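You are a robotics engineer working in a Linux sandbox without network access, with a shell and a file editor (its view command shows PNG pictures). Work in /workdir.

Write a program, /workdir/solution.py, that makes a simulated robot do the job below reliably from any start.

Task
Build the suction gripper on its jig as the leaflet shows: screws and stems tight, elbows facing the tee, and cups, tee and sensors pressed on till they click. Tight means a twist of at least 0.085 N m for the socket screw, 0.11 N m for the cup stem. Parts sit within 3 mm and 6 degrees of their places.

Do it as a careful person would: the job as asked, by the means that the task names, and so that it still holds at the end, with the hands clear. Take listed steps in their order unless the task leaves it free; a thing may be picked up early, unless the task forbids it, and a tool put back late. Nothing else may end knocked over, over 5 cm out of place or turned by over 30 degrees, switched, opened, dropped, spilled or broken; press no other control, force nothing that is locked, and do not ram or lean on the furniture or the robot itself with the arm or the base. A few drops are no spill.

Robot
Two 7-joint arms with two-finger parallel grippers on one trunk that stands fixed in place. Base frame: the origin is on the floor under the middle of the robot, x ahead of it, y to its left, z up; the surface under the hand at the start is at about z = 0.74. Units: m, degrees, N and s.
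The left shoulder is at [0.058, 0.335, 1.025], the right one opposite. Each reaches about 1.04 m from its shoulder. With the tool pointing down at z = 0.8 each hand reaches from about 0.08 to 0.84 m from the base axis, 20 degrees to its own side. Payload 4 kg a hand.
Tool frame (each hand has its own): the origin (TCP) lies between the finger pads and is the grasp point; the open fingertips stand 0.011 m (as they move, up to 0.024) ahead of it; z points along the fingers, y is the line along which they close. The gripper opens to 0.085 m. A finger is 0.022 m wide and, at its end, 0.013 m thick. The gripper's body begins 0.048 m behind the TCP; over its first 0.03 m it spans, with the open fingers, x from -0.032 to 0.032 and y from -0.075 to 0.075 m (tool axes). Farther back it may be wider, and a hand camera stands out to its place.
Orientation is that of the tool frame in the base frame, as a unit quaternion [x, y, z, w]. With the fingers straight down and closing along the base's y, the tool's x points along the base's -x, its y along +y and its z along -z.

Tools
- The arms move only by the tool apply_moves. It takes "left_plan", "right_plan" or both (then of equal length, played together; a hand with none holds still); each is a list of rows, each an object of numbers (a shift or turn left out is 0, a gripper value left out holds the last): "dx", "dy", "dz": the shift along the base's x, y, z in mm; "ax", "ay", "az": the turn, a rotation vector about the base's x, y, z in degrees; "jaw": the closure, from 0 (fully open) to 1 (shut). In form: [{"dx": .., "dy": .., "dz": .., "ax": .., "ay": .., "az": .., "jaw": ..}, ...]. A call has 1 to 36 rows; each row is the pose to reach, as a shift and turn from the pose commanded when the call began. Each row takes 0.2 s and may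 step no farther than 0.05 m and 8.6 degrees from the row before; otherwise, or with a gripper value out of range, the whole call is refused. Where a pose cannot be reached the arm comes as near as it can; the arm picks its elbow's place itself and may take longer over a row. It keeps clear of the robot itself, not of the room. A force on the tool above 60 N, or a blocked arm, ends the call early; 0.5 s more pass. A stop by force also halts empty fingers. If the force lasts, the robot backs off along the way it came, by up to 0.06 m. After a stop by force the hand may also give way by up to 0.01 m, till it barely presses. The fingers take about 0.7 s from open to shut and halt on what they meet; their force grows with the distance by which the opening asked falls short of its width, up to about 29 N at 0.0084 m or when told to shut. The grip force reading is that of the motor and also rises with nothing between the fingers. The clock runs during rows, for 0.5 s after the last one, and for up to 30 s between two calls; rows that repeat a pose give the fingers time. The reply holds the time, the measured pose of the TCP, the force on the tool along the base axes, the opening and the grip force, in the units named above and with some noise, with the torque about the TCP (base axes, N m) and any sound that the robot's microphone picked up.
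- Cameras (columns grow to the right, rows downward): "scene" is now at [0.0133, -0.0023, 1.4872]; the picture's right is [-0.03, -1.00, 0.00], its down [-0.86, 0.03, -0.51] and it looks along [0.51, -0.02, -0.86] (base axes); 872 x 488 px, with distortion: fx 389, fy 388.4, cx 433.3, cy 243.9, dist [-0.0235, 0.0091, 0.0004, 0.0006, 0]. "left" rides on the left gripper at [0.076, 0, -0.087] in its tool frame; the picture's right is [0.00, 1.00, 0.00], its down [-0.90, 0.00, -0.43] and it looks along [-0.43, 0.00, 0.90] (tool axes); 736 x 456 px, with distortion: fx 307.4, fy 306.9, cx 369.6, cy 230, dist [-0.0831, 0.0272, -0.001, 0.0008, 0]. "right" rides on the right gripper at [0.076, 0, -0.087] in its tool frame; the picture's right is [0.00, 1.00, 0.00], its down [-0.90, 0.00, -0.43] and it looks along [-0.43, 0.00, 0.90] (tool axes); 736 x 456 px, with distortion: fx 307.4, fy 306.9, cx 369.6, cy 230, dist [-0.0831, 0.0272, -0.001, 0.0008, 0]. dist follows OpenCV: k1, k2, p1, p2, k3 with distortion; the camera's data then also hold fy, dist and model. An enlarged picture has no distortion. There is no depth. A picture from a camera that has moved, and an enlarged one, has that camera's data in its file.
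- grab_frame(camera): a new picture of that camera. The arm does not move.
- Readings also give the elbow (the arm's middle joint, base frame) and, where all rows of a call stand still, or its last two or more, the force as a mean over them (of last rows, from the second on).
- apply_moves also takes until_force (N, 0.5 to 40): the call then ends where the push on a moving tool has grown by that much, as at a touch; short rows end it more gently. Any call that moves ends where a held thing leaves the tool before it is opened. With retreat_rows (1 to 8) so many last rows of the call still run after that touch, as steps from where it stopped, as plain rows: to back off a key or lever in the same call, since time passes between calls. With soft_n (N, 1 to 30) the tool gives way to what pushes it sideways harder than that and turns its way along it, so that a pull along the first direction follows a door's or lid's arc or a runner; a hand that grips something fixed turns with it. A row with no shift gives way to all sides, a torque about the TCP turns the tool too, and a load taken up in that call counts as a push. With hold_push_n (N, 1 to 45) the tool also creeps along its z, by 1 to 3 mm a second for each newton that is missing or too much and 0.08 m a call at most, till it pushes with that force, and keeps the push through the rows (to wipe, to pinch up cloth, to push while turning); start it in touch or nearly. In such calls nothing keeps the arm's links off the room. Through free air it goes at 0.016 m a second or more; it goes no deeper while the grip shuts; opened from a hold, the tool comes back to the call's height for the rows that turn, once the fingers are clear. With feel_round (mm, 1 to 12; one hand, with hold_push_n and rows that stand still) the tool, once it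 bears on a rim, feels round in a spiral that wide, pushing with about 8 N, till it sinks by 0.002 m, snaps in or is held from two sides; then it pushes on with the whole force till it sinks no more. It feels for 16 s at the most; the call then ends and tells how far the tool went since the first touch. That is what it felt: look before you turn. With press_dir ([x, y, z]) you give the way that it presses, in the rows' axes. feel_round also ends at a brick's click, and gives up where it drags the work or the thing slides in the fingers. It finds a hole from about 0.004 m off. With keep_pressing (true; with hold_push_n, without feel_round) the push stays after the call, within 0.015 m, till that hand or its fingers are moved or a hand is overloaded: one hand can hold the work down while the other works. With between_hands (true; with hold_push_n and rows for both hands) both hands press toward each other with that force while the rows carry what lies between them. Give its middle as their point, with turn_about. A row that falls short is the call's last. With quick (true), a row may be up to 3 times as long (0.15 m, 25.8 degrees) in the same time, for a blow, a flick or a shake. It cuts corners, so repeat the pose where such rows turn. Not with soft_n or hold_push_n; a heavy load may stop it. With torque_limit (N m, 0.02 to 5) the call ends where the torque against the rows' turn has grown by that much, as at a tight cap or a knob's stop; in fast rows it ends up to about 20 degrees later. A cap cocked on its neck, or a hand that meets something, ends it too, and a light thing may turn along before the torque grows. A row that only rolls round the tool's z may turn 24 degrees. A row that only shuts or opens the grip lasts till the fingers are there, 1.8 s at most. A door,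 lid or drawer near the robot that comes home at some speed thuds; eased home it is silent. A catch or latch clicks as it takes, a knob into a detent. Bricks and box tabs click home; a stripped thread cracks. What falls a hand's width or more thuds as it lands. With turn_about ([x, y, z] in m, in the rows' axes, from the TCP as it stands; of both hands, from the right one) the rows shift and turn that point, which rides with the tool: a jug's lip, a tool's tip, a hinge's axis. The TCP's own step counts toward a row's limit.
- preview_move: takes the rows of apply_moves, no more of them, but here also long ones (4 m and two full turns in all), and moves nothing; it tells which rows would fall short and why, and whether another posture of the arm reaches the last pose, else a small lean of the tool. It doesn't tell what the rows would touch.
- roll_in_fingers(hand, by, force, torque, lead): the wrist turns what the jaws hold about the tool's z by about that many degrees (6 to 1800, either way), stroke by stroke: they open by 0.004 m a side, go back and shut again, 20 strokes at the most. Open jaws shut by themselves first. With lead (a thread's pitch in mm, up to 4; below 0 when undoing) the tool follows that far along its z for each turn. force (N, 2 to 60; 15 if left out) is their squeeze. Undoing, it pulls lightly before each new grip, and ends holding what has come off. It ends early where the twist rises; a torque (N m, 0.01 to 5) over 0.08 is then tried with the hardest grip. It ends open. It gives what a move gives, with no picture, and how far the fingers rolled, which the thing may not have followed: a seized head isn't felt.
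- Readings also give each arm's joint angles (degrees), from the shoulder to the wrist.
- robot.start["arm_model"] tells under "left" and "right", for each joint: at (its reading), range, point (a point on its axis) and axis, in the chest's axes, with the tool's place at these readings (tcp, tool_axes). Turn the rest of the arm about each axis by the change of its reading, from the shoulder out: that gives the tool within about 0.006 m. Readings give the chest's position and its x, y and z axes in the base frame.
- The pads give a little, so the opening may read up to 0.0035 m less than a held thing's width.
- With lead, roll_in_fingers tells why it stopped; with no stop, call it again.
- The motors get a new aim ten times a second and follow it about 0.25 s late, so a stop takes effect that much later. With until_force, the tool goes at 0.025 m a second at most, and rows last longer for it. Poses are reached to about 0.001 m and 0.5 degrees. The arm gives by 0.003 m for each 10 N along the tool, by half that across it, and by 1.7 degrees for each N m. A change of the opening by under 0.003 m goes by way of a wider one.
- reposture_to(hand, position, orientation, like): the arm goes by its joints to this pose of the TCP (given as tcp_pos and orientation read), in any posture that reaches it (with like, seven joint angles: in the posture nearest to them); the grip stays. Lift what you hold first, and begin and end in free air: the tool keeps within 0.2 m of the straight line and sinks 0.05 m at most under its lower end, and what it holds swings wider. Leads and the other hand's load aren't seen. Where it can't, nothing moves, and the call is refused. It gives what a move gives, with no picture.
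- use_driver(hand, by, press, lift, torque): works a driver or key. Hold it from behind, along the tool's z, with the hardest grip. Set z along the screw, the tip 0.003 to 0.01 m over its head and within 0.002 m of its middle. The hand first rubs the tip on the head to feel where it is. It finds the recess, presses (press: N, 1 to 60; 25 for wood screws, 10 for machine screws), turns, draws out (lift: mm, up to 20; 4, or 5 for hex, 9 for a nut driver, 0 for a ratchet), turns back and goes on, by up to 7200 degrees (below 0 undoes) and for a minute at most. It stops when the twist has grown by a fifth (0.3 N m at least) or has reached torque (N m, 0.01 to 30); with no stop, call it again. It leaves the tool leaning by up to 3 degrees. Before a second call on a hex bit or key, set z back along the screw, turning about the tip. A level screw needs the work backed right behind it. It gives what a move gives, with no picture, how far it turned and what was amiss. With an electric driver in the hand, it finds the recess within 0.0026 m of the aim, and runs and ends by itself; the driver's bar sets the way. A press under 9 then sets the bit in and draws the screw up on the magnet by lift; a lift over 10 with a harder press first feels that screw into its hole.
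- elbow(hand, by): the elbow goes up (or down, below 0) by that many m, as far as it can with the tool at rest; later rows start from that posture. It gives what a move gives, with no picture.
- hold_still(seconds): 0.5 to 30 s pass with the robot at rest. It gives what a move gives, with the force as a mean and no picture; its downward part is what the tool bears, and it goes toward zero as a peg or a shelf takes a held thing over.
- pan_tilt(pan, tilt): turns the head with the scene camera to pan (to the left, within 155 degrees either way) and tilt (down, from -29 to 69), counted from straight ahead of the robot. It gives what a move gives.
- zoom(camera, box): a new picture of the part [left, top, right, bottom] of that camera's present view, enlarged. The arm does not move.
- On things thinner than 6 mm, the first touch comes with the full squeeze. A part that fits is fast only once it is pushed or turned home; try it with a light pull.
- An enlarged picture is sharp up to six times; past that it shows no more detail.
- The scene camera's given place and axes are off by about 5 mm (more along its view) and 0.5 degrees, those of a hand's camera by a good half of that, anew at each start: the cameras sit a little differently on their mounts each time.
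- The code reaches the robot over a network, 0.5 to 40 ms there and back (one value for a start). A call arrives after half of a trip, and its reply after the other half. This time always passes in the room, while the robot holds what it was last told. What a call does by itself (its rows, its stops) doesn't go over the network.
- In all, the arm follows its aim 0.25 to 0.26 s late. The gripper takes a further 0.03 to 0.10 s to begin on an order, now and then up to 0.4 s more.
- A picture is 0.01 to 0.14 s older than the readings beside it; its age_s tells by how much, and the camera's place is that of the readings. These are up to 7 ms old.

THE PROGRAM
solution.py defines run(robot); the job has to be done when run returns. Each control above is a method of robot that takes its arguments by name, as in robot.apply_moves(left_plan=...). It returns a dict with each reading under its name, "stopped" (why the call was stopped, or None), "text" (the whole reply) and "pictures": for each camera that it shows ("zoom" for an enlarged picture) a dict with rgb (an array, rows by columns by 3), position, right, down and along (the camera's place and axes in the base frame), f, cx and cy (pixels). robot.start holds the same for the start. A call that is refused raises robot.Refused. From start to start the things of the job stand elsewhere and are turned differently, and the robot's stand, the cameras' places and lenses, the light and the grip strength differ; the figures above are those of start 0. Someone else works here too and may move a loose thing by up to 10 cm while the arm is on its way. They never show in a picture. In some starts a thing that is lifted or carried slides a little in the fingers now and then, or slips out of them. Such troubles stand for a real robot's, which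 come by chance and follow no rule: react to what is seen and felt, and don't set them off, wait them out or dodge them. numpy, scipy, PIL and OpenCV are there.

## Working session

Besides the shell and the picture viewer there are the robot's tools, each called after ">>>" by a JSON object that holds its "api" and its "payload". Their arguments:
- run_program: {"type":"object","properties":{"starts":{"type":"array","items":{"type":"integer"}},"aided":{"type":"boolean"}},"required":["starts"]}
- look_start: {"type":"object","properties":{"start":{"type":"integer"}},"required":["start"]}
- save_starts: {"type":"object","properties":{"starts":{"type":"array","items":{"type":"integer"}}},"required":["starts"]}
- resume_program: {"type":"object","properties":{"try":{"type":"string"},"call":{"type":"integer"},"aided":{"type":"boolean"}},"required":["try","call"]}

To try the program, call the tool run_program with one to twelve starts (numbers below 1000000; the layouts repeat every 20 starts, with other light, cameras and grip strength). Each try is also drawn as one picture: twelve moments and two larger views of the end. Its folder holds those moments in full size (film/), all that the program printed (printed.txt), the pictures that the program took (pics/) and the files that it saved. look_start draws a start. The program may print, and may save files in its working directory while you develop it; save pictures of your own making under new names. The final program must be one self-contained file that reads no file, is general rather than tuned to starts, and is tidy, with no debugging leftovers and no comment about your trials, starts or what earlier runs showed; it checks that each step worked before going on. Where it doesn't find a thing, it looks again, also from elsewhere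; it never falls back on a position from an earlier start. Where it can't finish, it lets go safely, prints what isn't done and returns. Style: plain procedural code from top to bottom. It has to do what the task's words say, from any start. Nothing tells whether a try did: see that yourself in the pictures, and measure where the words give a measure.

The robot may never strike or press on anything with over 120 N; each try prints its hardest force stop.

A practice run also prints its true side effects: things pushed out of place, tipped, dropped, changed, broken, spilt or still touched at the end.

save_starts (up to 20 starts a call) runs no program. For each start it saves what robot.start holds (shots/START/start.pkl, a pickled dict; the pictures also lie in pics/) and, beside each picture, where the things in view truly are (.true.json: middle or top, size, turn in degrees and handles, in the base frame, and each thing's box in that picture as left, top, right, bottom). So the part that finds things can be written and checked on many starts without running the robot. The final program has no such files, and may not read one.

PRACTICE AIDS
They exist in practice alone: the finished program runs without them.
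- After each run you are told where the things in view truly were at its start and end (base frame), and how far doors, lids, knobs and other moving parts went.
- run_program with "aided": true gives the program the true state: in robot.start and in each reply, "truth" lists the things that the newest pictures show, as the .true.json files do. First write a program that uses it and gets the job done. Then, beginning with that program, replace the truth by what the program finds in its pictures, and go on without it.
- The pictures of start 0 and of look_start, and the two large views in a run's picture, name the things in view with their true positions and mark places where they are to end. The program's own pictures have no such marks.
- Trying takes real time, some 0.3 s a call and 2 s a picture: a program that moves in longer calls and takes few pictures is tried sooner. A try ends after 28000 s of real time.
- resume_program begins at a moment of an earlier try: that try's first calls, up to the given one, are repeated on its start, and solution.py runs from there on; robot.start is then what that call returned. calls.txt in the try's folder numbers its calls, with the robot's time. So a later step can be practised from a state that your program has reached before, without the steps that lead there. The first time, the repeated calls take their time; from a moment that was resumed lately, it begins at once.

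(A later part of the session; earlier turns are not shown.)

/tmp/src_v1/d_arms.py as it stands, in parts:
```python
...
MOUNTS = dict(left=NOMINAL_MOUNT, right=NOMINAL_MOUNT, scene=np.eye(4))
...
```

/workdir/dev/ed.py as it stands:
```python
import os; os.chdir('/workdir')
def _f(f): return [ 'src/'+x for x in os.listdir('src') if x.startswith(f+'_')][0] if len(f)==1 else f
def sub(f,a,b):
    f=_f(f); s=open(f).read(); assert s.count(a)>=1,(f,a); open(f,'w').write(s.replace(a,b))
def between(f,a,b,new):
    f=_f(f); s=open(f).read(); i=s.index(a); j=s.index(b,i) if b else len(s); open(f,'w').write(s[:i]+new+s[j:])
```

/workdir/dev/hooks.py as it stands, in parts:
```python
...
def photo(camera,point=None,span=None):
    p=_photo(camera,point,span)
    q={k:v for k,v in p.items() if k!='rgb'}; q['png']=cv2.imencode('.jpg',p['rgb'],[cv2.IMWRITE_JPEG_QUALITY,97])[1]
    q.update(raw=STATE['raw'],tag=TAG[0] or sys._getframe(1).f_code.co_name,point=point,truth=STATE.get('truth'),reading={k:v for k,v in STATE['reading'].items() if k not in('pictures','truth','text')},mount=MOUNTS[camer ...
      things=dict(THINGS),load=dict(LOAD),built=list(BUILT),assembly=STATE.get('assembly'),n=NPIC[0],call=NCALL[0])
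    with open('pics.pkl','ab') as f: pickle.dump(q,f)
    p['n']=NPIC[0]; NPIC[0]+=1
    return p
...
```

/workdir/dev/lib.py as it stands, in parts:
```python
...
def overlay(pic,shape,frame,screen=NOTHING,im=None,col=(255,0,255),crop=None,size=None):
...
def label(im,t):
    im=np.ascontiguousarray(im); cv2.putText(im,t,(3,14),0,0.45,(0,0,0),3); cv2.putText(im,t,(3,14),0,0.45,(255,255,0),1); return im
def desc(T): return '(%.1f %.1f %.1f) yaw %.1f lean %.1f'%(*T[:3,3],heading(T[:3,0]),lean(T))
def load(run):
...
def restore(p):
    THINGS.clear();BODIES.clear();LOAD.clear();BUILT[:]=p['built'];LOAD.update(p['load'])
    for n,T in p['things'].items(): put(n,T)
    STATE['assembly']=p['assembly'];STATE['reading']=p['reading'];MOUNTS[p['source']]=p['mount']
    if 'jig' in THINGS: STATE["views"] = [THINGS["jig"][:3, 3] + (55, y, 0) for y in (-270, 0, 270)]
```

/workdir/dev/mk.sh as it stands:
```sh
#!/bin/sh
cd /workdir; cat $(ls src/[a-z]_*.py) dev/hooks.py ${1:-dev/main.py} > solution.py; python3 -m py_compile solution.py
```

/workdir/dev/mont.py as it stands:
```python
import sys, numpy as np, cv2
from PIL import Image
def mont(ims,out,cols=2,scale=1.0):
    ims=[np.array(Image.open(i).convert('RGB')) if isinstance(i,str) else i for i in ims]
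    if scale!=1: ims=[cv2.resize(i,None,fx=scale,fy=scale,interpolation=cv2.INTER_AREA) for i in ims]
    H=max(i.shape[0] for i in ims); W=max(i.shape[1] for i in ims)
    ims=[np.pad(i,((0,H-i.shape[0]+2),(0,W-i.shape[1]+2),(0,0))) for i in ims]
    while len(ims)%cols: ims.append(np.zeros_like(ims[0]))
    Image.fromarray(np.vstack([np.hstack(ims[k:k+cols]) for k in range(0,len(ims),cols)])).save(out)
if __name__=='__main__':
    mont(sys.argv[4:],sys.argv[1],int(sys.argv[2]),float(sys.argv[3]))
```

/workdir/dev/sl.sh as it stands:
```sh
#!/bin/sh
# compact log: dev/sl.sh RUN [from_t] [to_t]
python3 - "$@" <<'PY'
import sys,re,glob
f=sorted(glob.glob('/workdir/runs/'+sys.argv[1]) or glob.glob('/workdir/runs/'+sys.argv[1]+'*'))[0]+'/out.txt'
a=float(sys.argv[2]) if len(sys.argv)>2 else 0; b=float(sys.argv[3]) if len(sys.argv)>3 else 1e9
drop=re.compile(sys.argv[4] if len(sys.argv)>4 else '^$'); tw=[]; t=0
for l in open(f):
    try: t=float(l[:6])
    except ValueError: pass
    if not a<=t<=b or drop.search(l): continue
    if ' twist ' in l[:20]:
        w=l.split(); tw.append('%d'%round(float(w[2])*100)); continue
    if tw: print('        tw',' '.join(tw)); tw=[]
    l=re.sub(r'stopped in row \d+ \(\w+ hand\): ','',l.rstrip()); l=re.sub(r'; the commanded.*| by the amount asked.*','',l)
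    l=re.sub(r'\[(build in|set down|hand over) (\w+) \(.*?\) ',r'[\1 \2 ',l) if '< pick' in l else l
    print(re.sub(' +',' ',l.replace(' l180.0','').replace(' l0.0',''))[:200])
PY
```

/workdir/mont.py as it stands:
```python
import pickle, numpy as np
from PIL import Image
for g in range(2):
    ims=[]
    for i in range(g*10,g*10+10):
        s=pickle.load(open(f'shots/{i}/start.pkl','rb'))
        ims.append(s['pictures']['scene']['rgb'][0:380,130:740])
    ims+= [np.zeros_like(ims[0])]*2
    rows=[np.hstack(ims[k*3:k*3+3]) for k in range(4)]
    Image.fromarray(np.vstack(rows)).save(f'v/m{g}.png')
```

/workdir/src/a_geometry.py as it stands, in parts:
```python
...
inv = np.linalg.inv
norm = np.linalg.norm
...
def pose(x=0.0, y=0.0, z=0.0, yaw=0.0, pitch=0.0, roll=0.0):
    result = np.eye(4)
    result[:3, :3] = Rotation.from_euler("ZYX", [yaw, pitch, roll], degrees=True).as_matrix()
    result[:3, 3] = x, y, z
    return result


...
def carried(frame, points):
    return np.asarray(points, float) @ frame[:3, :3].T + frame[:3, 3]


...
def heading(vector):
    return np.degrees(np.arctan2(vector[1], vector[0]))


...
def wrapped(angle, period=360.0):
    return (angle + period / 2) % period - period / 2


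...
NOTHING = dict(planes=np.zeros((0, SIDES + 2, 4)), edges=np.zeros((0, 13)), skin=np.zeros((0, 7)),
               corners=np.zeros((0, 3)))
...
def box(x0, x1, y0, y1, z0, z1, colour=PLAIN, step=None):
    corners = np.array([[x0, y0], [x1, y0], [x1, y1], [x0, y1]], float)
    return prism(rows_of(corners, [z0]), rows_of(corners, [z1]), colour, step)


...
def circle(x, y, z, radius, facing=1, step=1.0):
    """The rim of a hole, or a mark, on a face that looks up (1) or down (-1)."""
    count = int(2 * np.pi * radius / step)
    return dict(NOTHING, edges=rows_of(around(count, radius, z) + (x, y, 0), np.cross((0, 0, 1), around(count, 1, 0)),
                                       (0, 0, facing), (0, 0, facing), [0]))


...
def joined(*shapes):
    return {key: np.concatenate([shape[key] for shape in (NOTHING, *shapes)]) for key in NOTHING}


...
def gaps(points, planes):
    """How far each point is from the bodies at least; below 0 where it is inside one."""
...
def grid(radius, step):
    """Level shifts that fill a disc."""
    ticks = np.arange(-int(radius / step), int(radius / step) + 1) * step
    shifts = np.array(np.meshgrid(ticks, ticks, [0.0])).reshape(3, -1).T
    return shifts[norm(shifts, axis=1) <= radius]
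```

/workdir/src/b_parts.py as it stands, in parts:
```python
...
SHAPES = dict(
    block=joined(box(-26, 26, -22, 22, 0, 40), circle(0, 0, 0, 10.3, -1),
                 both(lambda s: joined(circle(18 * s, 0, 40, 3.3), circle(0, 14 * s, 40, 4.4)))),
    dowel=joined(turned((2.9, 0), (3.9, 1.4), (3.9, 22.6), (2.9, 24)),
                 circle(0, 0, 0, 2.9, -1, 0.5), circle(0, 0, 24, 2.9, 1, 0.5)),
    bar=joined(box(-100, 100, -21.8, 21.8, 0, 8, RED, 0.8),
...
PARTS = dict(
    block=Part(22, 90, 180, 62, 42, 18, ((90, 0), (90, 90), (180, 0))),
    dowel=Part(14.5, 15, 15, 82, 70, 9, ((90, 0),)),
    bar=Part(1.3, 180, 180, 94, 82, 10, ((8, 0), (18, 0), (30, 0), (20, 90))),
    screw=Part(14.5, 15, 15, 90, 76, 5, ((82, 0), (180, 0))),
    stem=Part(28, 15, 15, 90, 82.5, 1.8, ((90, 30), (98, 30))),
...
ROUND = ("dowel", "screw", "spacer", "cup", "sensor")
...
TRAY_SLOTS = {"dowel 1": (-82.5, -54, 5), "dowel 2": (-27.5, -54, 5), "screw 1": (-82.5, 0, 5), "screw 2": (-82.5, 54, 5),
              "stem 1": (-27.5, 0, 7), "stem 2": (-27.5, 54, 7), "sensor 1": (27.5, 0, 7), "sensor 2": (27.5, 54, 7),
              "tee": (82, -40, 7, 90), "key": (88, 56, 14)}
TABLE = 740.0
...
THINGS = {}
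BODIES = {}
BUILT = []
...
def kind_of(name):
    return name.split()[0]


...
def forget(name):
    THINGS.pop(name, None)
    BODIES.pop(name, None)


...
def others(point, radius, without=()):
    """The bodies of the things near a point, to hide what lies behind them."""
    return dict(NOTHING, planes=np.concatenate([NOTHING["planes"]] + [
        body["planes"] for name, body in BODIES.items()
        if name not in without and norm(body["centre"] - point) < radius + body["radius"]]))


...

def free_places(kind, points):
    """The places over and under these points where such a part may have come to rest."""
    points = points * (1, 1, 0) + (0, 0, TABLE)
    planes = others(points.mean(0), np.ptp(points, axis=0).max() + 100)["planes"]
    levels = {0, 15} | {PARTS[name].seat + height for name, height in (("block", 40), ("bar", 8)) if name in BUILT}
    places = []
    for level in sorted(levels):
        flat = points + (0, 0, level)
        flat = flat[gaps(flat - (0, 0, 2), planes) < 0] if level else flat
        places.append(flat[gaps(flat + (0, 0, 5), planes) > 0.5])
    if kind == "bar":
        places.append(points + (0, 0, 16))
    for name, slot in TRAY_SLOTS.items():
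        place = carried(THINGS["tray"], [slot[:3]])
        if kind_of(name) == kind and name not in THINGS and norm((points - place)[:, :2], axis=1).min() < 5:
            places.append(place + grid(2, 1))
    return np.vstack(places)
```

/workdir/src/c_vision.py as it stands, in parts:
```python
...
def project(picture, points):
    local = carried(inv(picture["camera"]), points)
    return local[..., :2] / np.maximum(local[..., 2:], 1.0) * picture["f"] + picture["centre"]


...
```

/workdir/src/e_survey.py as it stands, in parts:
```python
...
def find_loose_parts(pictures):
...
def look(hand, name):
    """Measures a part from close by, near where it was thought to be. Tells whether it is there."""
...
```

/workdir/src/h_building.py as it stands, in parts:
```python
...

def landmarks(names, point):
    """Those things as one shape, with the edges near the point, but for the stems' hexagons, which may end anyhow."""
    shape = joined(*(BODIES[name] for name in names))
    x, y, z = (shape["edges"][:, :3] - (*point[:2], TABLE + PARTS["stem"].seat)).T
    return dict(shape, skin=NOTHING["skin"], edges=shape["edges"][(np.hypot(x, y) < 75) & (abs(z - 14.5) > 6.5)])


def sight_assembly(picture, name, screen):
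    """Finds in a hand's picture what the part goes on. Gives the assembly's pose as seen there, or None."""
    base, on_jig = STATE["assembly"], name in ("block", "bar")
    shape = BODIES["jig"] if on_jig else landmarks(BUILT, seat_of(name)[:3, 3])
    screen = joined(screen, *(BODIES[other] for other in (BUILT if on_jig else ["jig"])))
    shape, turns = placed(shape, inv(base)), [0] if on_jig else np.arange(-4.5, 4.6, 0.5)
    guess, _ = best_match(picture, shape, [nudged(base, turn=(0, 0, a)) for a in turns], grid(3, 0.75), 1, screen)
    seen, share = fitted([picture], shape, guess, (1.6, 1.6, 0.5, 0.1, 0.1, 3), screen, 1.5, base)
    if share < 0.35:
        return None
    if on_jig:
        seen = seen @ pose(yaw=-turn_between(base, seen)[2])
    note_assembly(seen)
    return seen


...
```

View /tmp/a.png

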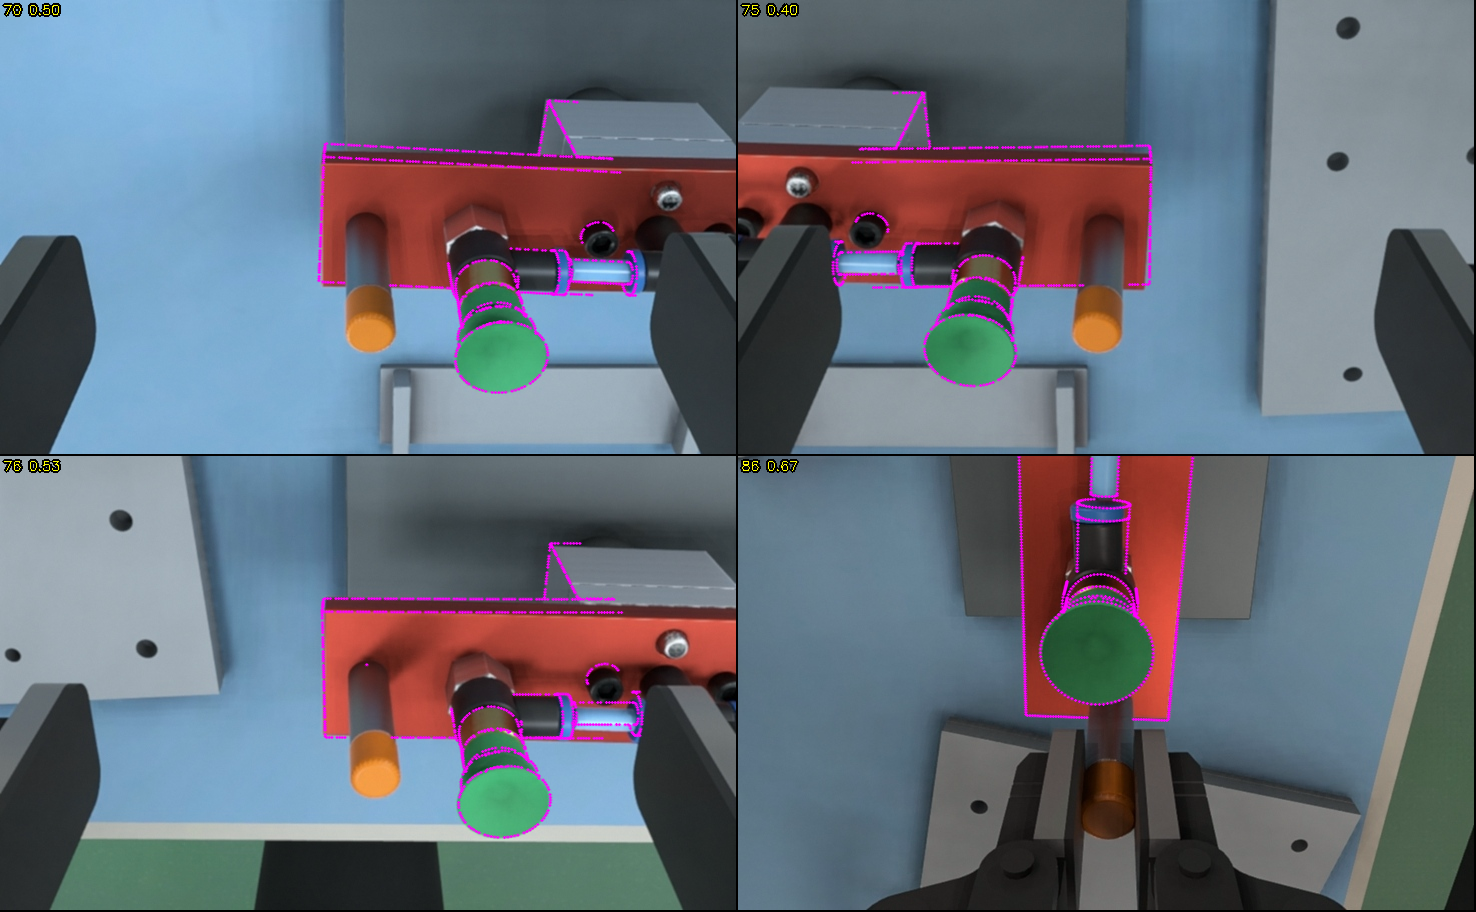

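```bash
cd /workdir && python3 - <<'E'
exec(open('dev/ed.py').read())
between('h','def landmarks','def sight_assembly','''def landmarks(point):
    """The assembly as a shape with only those edges near the point that have no play: no fittings, no hexagons."""
    edges = np.vstack([BODIES[name]["edges"] for name in BUILT if kind_of(name) in ("block", "dowel", "bar", "stem")])
    x, y, z = (edges[:, :3] - (*point[:2], TABLE + PARTS["stem"].seat)).T
    return dict(joined(*(BODIES[name] for name in BUILT)), skin=NOTHING["skin"],
                edges=edges[(np.hypot(x, y) < 75) & (abs(z - 14.5) > 6.5)])


''')
sub('h','landmarks(BUILT, seat_of','landmarks(seat_of')
E
python3 dev/t6.py 020_start0 021_start1 021_start2 021_start3
```

```text
020_start0 12bl:88 13bl:64 15do:95 16do:92 17do:87 19do:79 20do:85 21do:82 22do:81 24ba:90 25ba:93 27sc:73 28sc:89 30sc:80 31sc:79 33st:73 34st:63 35st:61 36st:82 38st:75 39st:68 40st:90 42el:94 43el:81 45el:86 46el:88 48sp:76 49sp:70 67sp:89 68sp:91 79sp:91 80sp:78
021_start1 12bl:71 13bl:76 15do:92 16do:94 18do:87 19do:90 21ba:93 22ba:93 24sc:72 25sc:93 27sc:71 28sc:77 29sc:88 31st:69 32st:66 34st:65 35st:74 41el:87 42el:69 49el:80 50el:72 52sp:70(0.4 1.9 -0.7) 53sp:74 55sp:75 56sp:73 58cu:79 59cu:85 61cu:90 62cu:80 64te:89 65te:90 67se:87 68se:89 69se:73 70se:51(0.5 0.4 -1.3) 71se:84 73se:98 74se:94 75se:61 76se:80 77se:87
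021_start2 12bl:74 13bl:59 15do:82 16do:89 18do:77 19do:74 21ba:92 22ba:96 23ba:91 24ba:96 26sc:74 27sc:67 28sc:80 30sc:73 31sc:91 33st:80 34st:88 36st:68 37st:52 42el:78 43el:74 45el:84 46el:67 48sp:87 49sp:87 51sp:75 52sp:73 61cu:87 62cu:88 73cu:89 74cu:92 76te:76 77te:82 79se:95 80se:99 81se:73 82se:88 83se:95 85se:87 86se:100 87se:99 88ba:77 89ba:86(0.2 1.3 -1.4) 90el:84 91el:71
021_start3 12bl:86 13bl:81 15do:93 16do:95 18do:92 19do:86 33do:70 34do:67 36ba:95 37ba:93 38ba:90 40sc:91 41sc:91
[0.49 0.65 0.37] [ 0.24  0.23 -0.11]
```

```bash
cd /workdir && for r in 020_start0 021_start1 021_start2 021_start3; do grep -h "look" runs/$r/out.txt | awk '/fit match/{s=$NF} /fit look/{h=$NF} /< look/{printf "%s%s:%s/%s%s ", substr($5,1,3),($6=="1"||$6=="2")?$6:"",s,h,($0~/False/)?"F":""}'; echo; done
cat > /tmp/v.py <<'E'
exec(open('/workdir/dev/lib.py').read())
_f=fitted
def fitted(pics,shape,guess,slack,screen,reach=2,prior=None):
    r=_f(pics,shape,guess,slack,screen,reach,prior)
    ims.append(label(overlay(pics[0],shape,r[0],screen,crop=1.3,size=380),'%d %.2f'%(pics[0]['n'],r[1])))
    ims.append(overlay(pics[0],shape,r[0],joined(screen,box(-900,900,-900,900,0,900)),crop=1.3,size=380))
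    return r
ims=[]
for r,i,name in (('021_start2',53,'cup 1'),('021_start2',60,'cup 1'),('021_start2',72,'cup 2'),('021_start1',57,'cup 1')):
    p=load(r)[i]; restore(p); photo=lambda *a:p; look('left',name)
for r,i,name in (('021_start1',70,'cup 1'),('021_start2',81,'cup 1')):
    p=load(r)[i]; restore(p); fitted([p],SHAPES['cup'],THINGS[name],(2,2,1,3,3,0),NOTHING,3)
mont(ims,'/tmp/a.png',4,1)
E
python3 /tmp/v.py
```

```text
blo:/0.62 dow1:/0.74 dow2:/0.76 bar:/0.91 scr1:/0.56 scr2:/0.87 ste1:/0.57 ste2:/0.62 elb1:/0.51 elb2:/0.56 spa1:/0.58 spa2:/0.36F spa2:/0.50 spa2:/0.88 spa2:/0.55 
blo:0.75/0.69 dow1:0.55/0.80 dow2:0.64/0.84 bar:0.78/0.77 scr1:0.75/0.95 scr2:0.72/0.96 ste1:0.53/0.76 ste2:0.53/0.63 elb1:0.18/0.35F elb1:0.65/0.74 elb2:0.65/0.75 spa1:0.66/0.85 spa2:0.58/0.84 cup1:0.67/0.90 cup2:0.70/0.85 tee:0.49/0.74 sen1:0.65/0.75 sen2:0.80/0.99 
blo:0.70/0.78 dow1:0.70/0.87 dow2:0.57/0.89 bar:0.79/0.93 scr1:0.77/0.91 scr2:0.67/0.56 ste1:0.56/0.56 ste2:0.58/0.61 elb1:0.56/0.74 elb1:0.59/0.73 elb2:0.64/0.73 spa1:0.68/0.85 spa2:0.64/0.83 cup1:0.09/0.98F cup1:0.44/1.00 cup1:0.76/0.79 cup2:0.02/0.06F cup2:0.64/0.73 tee:0.47/0.76 sen1:0.79/1.00 sen2:0.76/0.98 
blo:0.79/0.63 dow1:0.78/0.90 dow2:0.80/0.94 dow2:0.71/0.98 bar:0.77/0.77 scr1:0.77/0.97 scr1:0.35/0.41F scr1:0.36/0.53 
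```

View /tmp/a.png

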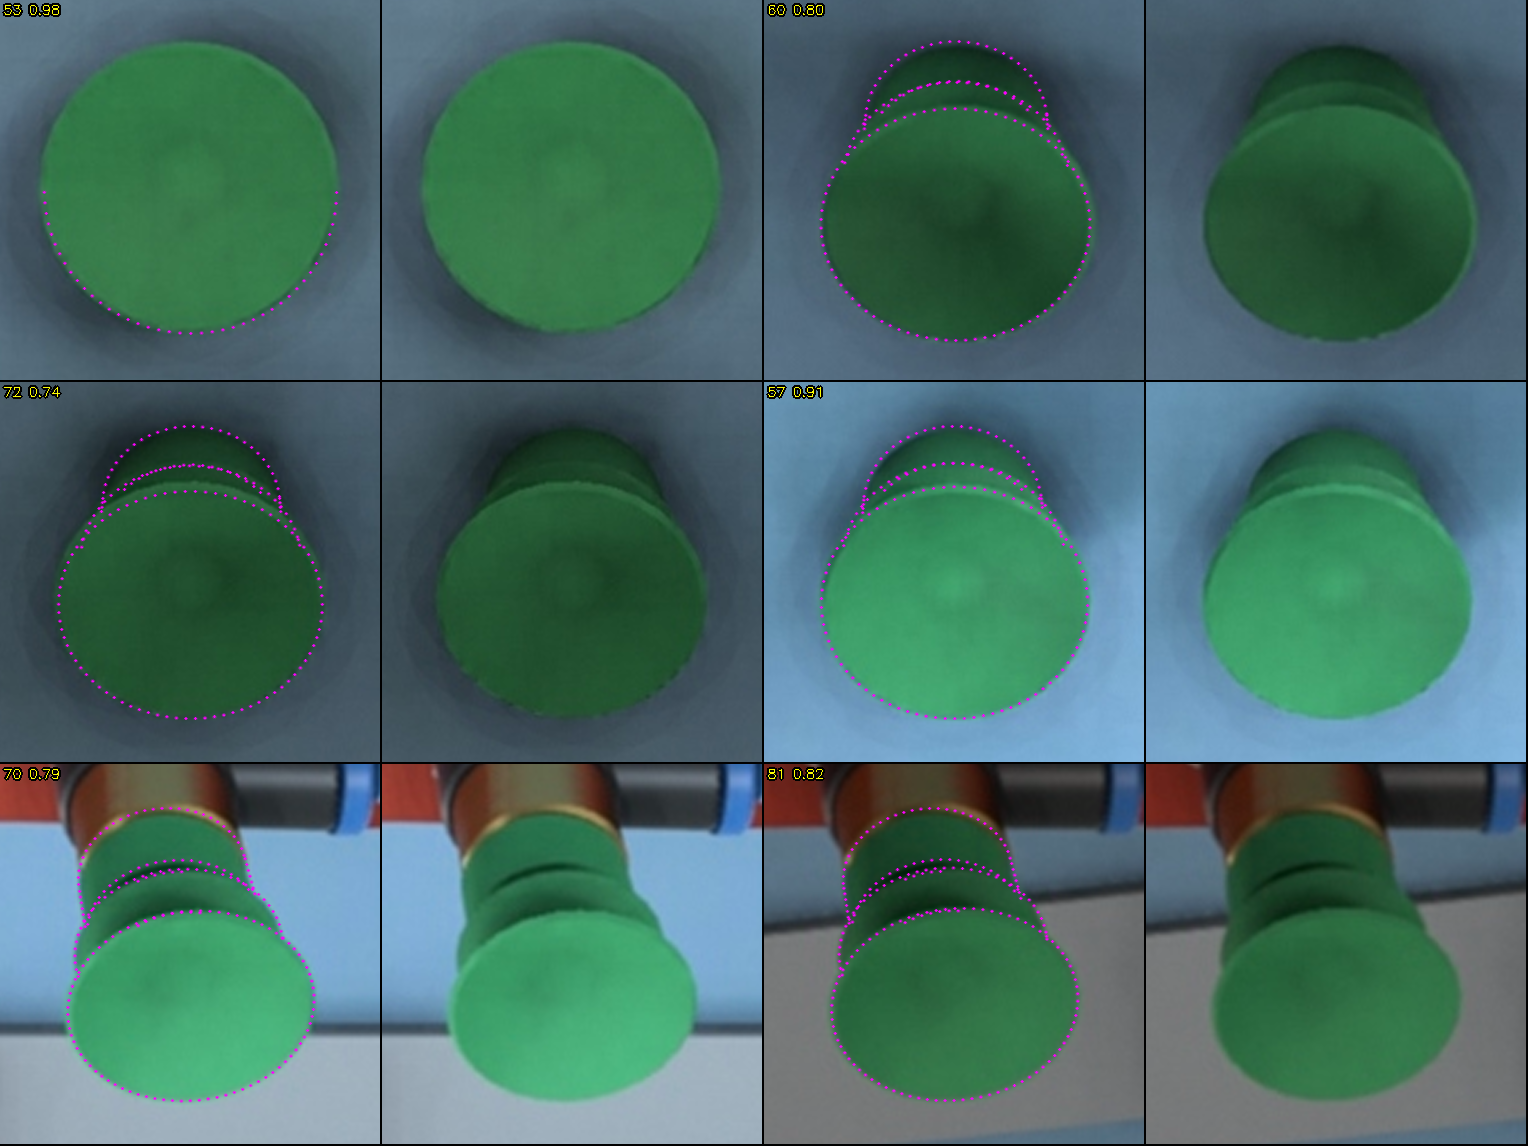

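```bash
cd /workdir && python3 - <<'E'
exec(open('dev/ed.py').read())
between('b','def free_places',None,'''def free_places(kind, points, fallen):
    """The places over and under these points where such a part may stand, or may have come to rest after a fall."""
    points = points * (1, 1, 0) + (0, 0, TABLE)
    planes = others(points.mean(0), np.ptp(points, axis=0).max() + 100)["planes"]
    places = [points[gaps(points + (0, 0, 5), planes) > 0.5]] + [points + (0, 0, 16)] * (kind == "bar")
    for name, height in (("jig", 15), ("tray", 15), ("block", 40), ("bar", 8)):
        if fallen and name in THINGS:
            flat = points + (0, 0, THINGS[name][2, 3] + height - TABLE)
            places.append(flat[(gaps(flat - (0, 0, 2), BODIES[name]["planes"]) < 0) & (gaps(flat + (0, 0, 5), planes) > 0.5)])
    for name, slot in TRAY_SLOTS.items():
        place = carried(THINGS["tray"], [slot[:3]])
        if kind_of(name) == kind and name not in THINGS and norm((points - place)[:, :2], axis=1).min() < 5:
            places.append(place + grid(2, 1))
    return np.vstack(places)
''')
sub('e','free_places(kind, points)','free_places(kind, points, fallen)')
E
cat dev/t2.py dev/t3.py; ls runs/017_start3; python3 - <<'E'
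exec(open('/workdir/dev/lib.py').read())
for r in('017_start3','021_start1'):
    P=load(r); print([(p['n'],p['tag'],p['source']) for p in P[:13]], P[8].keys())
E
```

```text
exec(open('/workdir/dev/lib.py').read())
for r in ('021_start1','021_start2'):
  P=load(r); seen=set()
  for p in P[:92]:
    for t in p['truth'] or []:
        if t['name'].endswith(('tee','sensor','cup')) and (t['centre'][2]>.8 or 'tee' in t['name']):
            k=(t['name'],tuple(t['centre']),t['tilt'])
            if k not in seen: seen.add(k); print(r,p['n'],t['name'],t['centre'],t['size'],t['yaw'],t['tilt'],t.get('foot_top_z'))
exec(open('/workdir/dev/lib.py').read())
m=STATE['robot'].start['arm_model']['left']; print(np.array(m['point'])*1000,m['tcp'],m['range'])
for z in (765,965):
  print(z)
  for x in range(760,200,-40):
    print(x,''.join('.' if posture('left',downward(x,y,z,90)) is None else '#' for y in range(600,-520,-20)))
calls.txt
film
film.png
pics
pics.pkl
printed.txt
solution.pyTraceback (most recent call last):
  File "<stdin>", line 3, in <module>
KeyError: 'n'
```

```bash
cd /workdir && cat > dev/t7.py <<'E'
# survey test: loose parts vs truth
exec(open('/workdir/dev/lib.py').read())
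W={'block':'head block','bar':'cross bar','cup':'suction cup','elbow':'banjo elbow','spacer':'brass spacer'}
def survey_pics(r):
    P=load(r)[:13]
    ov=[p for p in P if p['source']=='scene'][2:5]
    later=[p for p in P if p['tag']=='look'][0]
    truth={}
    for p in ov:
        for t in p['truth'] or []: truth[(t['name'],tuple(t['centre']))]=t
    return P,ov,later,list(truth.values())
if __name__=='__main__':
  ims=[]
  for r in sys.argv[1:]:
    P,ov,later,truth=survey_pics(r)
    restore(later)
    for n in list(THINGS):
        if kind_of(n) in W or n=='rest': forget(n)
    M=later.get('scene_mount')
    if M is None:
        M=next(p['mount'] for p in load(r)[13:] if p['source']=='scene')
    ov=[dict(p,camera=M@p['camera']) for p in ov]
    t0=time.time(); find_loose_parts(ov); out=[]
    for n in ("bar", "block", "cup 1", "cup 2", "elbow 1", "elbow 2", "spacer 1", "spacer 2"):
        if n not in THINGS: out.append(n+':MISSING'); continue
        c=BODIES[n]['centre']; t=min((t for t in truth if t['name']==W[kind_of(n)]),key=lambda t:norm(np.array(t['centre'])*1000-c))
        d=norm((np.array(t['centre'])*1000-c)[:2]); y=0 if kind_of(n) in ROUND else wrapped(heading(THINGS[n][:3,0])-t['yaw'],PARTS[kind_of(n)].period)
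        out.append('%s:%.0f/%.0f%s'%(n[:2],d,y,'BAD' if d>7 or abs(y)>14 else ''))
    print(r,' '.join(out),'%.0fs'%(time.time()-t0))
E
python3 - <<'E'
exec(open('/workdir/dev/ed.py').read())
sub('dev/hooks.py',"mount=MOUNTS[camera].copy(),","mount=MOUNTS[camera].copy(),scene_mount=MOUNTS['scene'].copy(),")
E
python3 dev/t7.py 020_start0 021_start1 021_start2 021_start3; grep -A14 "find_loose" runs/021_start1/out.txt | tail -12
```

```text
020_start0 ba:2/-0 bl:0/1 cu:0/0 cu:1/0 el:1/1 el:1/1 sp:1/0 sp:2/0 20s
021_start1 ba:1/-0 bl:1/-1 cu:1/0 cu:1/0 el:1/0 el:0/-0 sp:0/0 sp:2/0 20s
021_start2 ba:1/-0 bl:2/-0 cu:0/0 cu:2/0 el:1/-1 el:2/-1 sp:1/0 sp:2/0 19s
021_start3 ba:1/-0 bl:1/-0 cu:2/0 cu:1/0 el:0/0 el:1/0 sp:2/0 sp:1/0 17s
           leaflet (677.3 5.2 740.0 y-3.7 l0.0) 
           neighbour (460.4 -99.5 740.0 y0.0 l0.0) 
           bar (619.0 -100.0 756.0 y89.9 l0.0) 
           rest (619.0 -100.0 740.0 y89.9 l0.0) 
           block (363.6 -305.2 740.0 y176.2 l0.0) 
           cup 1 (546.1 -342.1 740.0 y-0.1 l0.0) 
           cup 2 (465.8 -376.5 740.0 y-0.1 l0.0) 
           elbow 1 (574.9 -257.1 740.0 y-39.5 l0.0) 
           spacer 1 (556.8 -42.1 740.0 y0.1 l0.0) 
           spacer 2 (577.0 -393.5 740.0 y-0.0 l0.0) 17s
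  34.0 < survey = True 20s
  34.0 > build_in #21 block
```

```bash
cd /workdir && cat > /tmp/v.py <<'E'
exec(open('/workdir/dev/lib.py').read())
ims=[]
for r in ('020_start0','021_start1','021_start2','021_start3'):
    A=load(r); P=A[:13]; wide=[p for p in P if p['source']=='scene'][0]; later=[p for p in P if p['tag']=='look'][0]; restore(later)
    M=next(p['mount'] for p in A[13:] if p['source']=='scene'); wide=dict(wide,camera=M@wide['camera'])
    im=overlay(wide,SHAPES['leaflet'],THINGS['leaflet']); im=overlay(wide,SHAPES['neighbour'],THINGS['neighbour'],im=im,col=(0,255,255))
    ims.append(label(im,desc(inv(pose(*THINGS['jig'][:3,3]))@THINGS['leaflet'])))
mont(ims,'/tmp/a.png',2,1)
E
python3 /tmp/v.py
```

```text
(no output)
```

View /tmp/a.png

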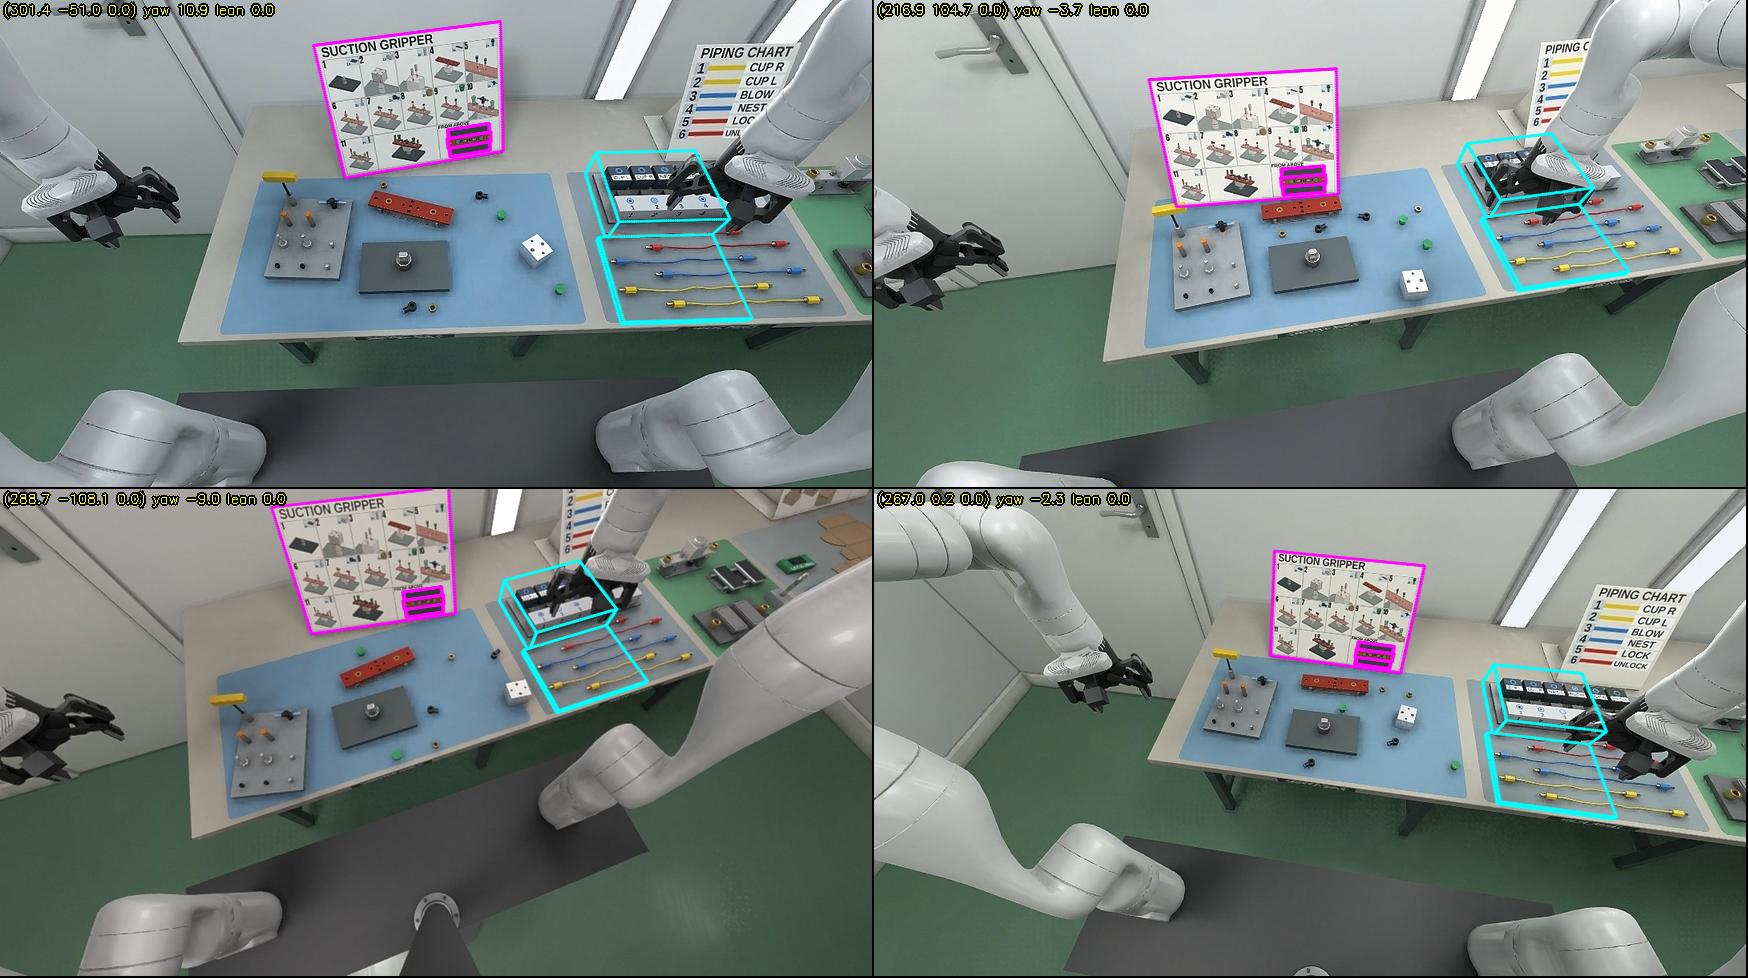

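```bash
cd /workdir && dev/sl.sh 021_start3 120 310 'fit |sight_ass' | cut -c1-230; cat > /tmp/v.py <<'E'
exec(open('/workdir/dev/lib.py').read())
P=load('021_start3'); ims=[]
for i in (18,19,20,21,22,23):
    p=P[i]; im=p['rgb'].copy()
    for t in P[32]['truth']:
        if 'pin' in t['name'] and t['tilt']>45:
            u,v=project(p,np.array(t['centre'])*1000); cv2.circle(im,(int(u),int(v)),30,(255,0,255),1)
    ims.append(label(im,'%d %s'%(i,p['tag'])))
mont(ims,'/tmp/a.png',2,0.9)
E
python3 /tmp/v.py
```

```text
 120.8 ! #65 left (500.8 74.7 869.5 y-33.5 l179.8) F [-0.7, -1.6, 0.1] op 0.00 the held thing left the tool one
 120.8 < carry (496.2 50.9 869.9 y-28.9) = False
 120.8 < insert = False
 122.7 < seen_on_assembly pic18 dowel 2 = None seat (496.1 50.6 810.0 y91.1) TRUE [27.9, 0.4, 0.0] y-120.0 t0
 132.9 < seen_on_assembly pic19 dowel 2 = None seat (496.9 50.0 810.0 y91.0) TRUE [27.1, 1.0, 0.0] y-120.0 t0
 132.9 < inspect left dowel 2 1 = None
 132.9 > search #72 dowel 2 [501.1, 74.4, 760.0]
 148.6 sightings [pic20] 0.68 (391.3 76.4 743.9 y-63.4 l90.0) 0.58 (491.7 71.0 758.9 y-4.8 l90.0) 0.58 (514.1 -35.6 758.9 y0.0 l90.0)
 148.6 > examine #76 dowel 2 [401.1, 69.4, 743.9]
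 177.5 sightings [pic21] 0.39 (397.8 88.9 743.9 y-108.4 l90.0) 0.28 (425.9 86.0 743.9 y-116.6 l90.0) 0.28 (417.5 73.9 743.9 y-71.6 l90.0)
 177.5 sightings [pic22] 0.39 (419.1 87.8 743.9 y-174.9 l90.0) 0.38 (399.8 73.2 740.0 y0.0) 0.34 (407.9 72.9 743.9 y7.1 l90.0)
 177.5 < examine = False
 177.5 > examine #84 dowel 2 [503.6, 69.4, 758.9]
 194.5 sightings [pic23] 0.65 (487.8 73.2 825.9 y0.0 l90.0) 0.58 (529.3 73.9 825.9 y-175.9 l90.0) 0.43 (487.9 68.5 758.9 y-4.8 l90.0)
 194.5 sightings [pic24] 0.46 (530.5 73.9 825.9 y-175.9 l90.0) 0.43 (507.6 63.9 825.9 y-63.4 l90.0) 0.37 (510.8 71.4 825.9 y-112.6 l90.0)
 194.5 < examine = False 2s
 194.5 > examine #92 dowel 2 [526.1, -35.6, 758.9]
 222.5 sightings [pic25] 0.38 (516.2 -45.0 758.9 y135.0 l90.0) 0.36 (506.2 -45.0 758.9 y135.0 l90.0) 0.36 (536.2 -45.0 758.9 y135.0 l90.0)
 222.5 sightings [pic26] 0.47 (496.6 -39.3 758.9 y0.0 l90.0) 0.46 (506.6 -39.3 758.9 y0.0 l90.0) 0.45 (519.1 -39.3 758.9 y0.0 l90.0)
 222.5 < examine = False
 230.8 sightings [pic27 pic28 pic29] 0.42 (520.3 157.4 743.9 y123.7 l90.0) 0.31 (586.9 28.9 743.9 y-18.4 l90.0) 0.29 (511.9 -165.0 743.9 y135.0 l90.0)
 230.8 > examine #106 dowel 2 [513.1, 167.0, 743.9]
 244.8 sightings [pic30] 0.79 (519.0 154.7 743.9 y116.6 l90.0) 0.45 (515.7 143.8 743.9 y135.0 l90.0) 0.35 (504.4 143.8 743.9 y135.0 l90.0)
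 244.8 sightings [pic31] 0.75 (509.0 177.8 743.9 y-45.0 l90.0) 0.32 (542.4 170.4 743.9 y-174.9 l90.0) 0.29 (518.1 152.0 740.0 y0.0)
 244.8 < examine = True (508.9 177.7 743.9 y117.1 l90.0) TRUE [-0.3, -0.9, 0.1] y-157.0 t90
 244.8 < search = True 15s
 244.8 < choose_grip dowel 2 = [hand over left (508.7 178.1 765.3 y-63.6) 7.80 14]
 251.4 < look left dowel 2 = True (509.7 177.1 743.9 y114.4 l90.0) TRUE [-0.3, -0.0, 0.1] y-157.0 t90
 257.0 < pick dowel 2 [hand over left 7.80 14] = True
 257.0 > hand_over #122
 261.7 < carry (550.9 -123.7 844.6 y-90.0 l135.0) = True
 283.0 < hand_over = True
 283.0 > insert #131
 286.6 < carry (496.9 50.0 869.8 y31.0) = True
 286.6 < measure_load pic33 = None (-0.7 0.1 38.7 y89.9 l179.7) prior (0.0 0.0 38.8 y90.0) TRUE [0.8, -0.9, 0.1] y131.0 t180
 291.3 < push_down 17 5 = None foot (495.6 50.1 808.5 y-59.0 l0.3)
 291.3 < insert = True
 293.6 < seen_on_assembly pic34 dowel 2 = (494.9 50.8 808.8 y91.0 l0.2) seat (495.0 50.6 810.0 y91.1) TRUE [1.0, -0.6, 0.0] y131.0 t180
 293.6 < inspect right dowel 2 3 = (494.9 50.8 808.8 y91.0 l0.2)
 293.6 < build_in = True 16s
 293.6 > build_in #138 bar
 293.6 < choose_grip bar = [build in left (679.5 37.4 779.4 y-89.2) 43.60 14]
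```

View /tmp/a.png

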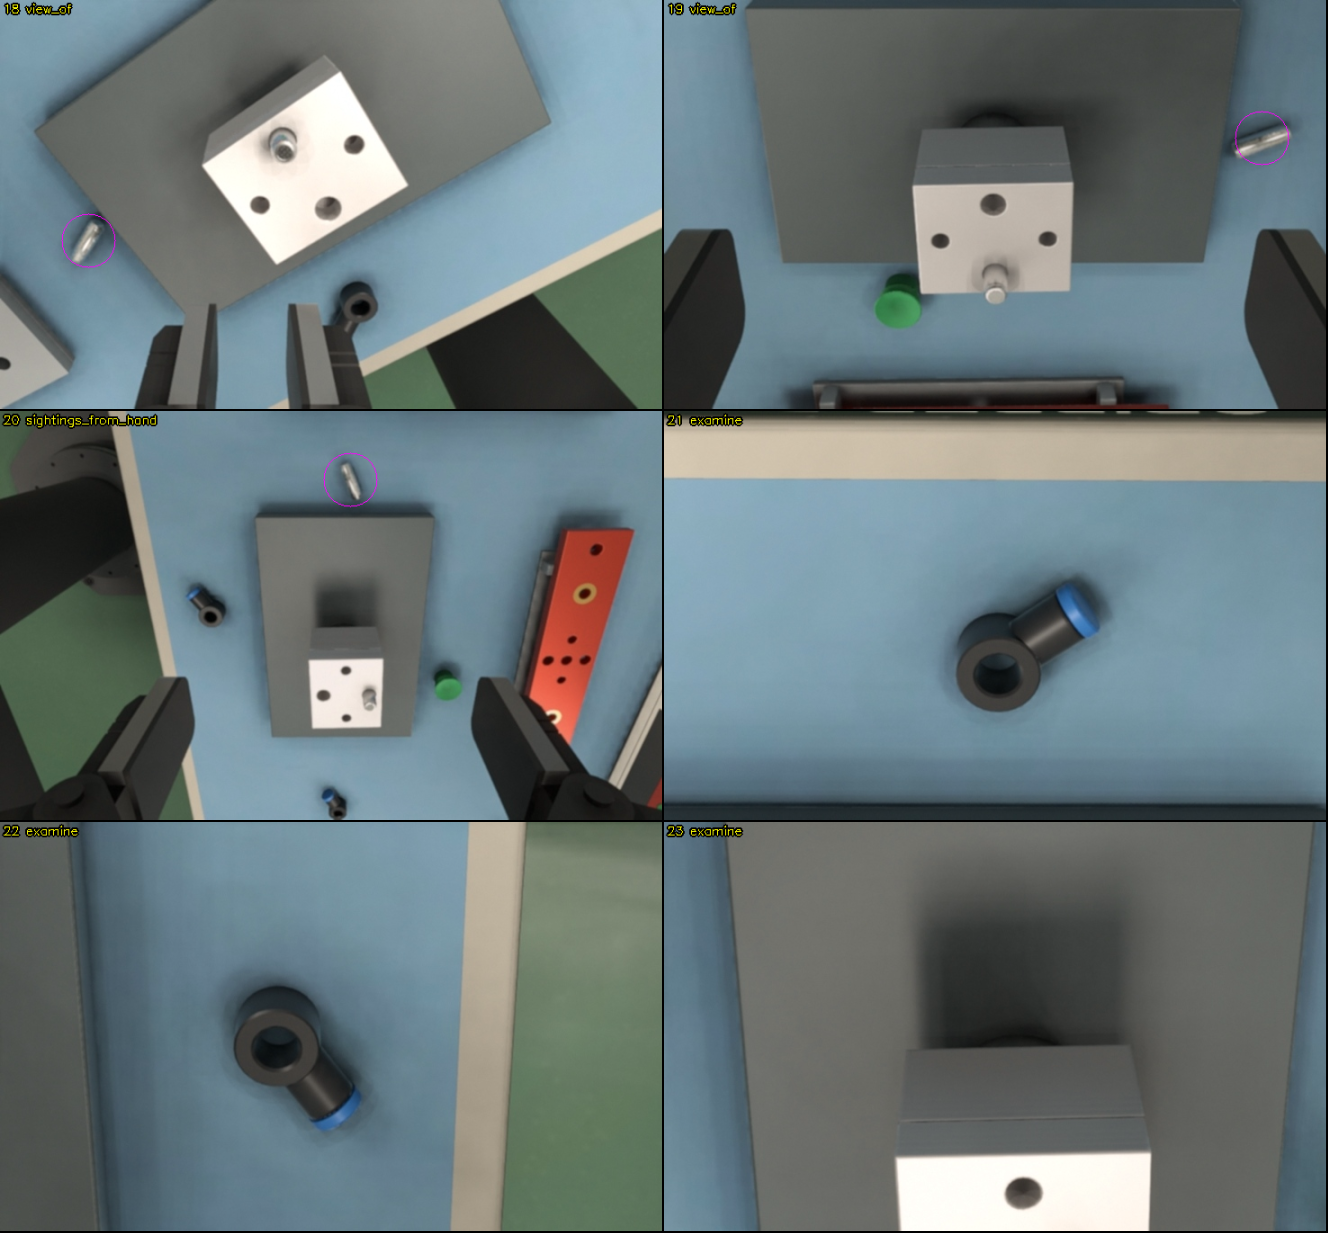

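```bash
cd /workdir && dev/sl.sh 021_start3 450 1900 'fit |sight_ass|sightings|examine = False|> examine' | cut -c1-200 | tail -32; grep -n -B8 "examine = True" runs/021_start3/out.txt | grep "sightings\|= True" | tail -12 | cut -c1-220
```

```text
 ~~~~~~^^^^^^^^^^^^
 File "solution.py", line 1727, in g
 try: r=f(*a,**k)
 ~^^^^^^^^
 File "solution.py", line 1042, in search
 if examine(name, point):
 ~~~~~~~^^^^^^^^^^^^^
 File "solution.py", line 1727, in g
 try: r=f(*a,**k)
 ~^^^^^^^^
 File "solution.py", line 1004, in examine
 travel(hand, goal, WIDE)
 ~~~~~~^^^^^^^^^^^^^^^^^^
 File "solution.py", line 758, in travel
 park(OTHER[hand])
 ~~~~^^^^^^^^^^^^^
 File "solution.py", line 752, in park
 rise(hand)
 ~~~~^^^^^^
 File "solution.py", line 746, in rise
 glide(hand, aloft(hand, tool(hand)))
 ~~~~~^^^^^^^^^^^^^^^^^^^^^^^^^^^^^^^
 File "solution.py", line 717, in glide
 return follow(hand, poses, width, **options)
 File "solution.py", line 707, in follow
 reply = play(hand, rows, **options)
 File "solution.py", line 680, in play
 reply = act("apply_moves", **{f"{hand}_plan": rows}, **options)
 File "solution.py", line 1700, in act
 if r.get('clock',0)>CAP[0]: raise RuntimeError('dev time cap')
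 ^^^^^^^^^^^^^^^^^^^^^^^^^^^^^^^^^^
RuntimeError: dev time cap
258: 244.8   < examine = True (508.9 177.7 743.9 y117.1 l90.0) TRUE [-0.3, -0.9, 0.1] y-157.0 t90 
699:1152.8   < examine = True (509.9 47.5 832.8 y-91.9 l82.0) TRUE [0.4, -5.6, -8.2] y18.0 t0 3s
752:1210.7   < examine = True (510.6 47.7 833.0 y-89.9 l83.4) TRUE [-0.3, -5.8, -8.1] y18.0 t0 5s
```

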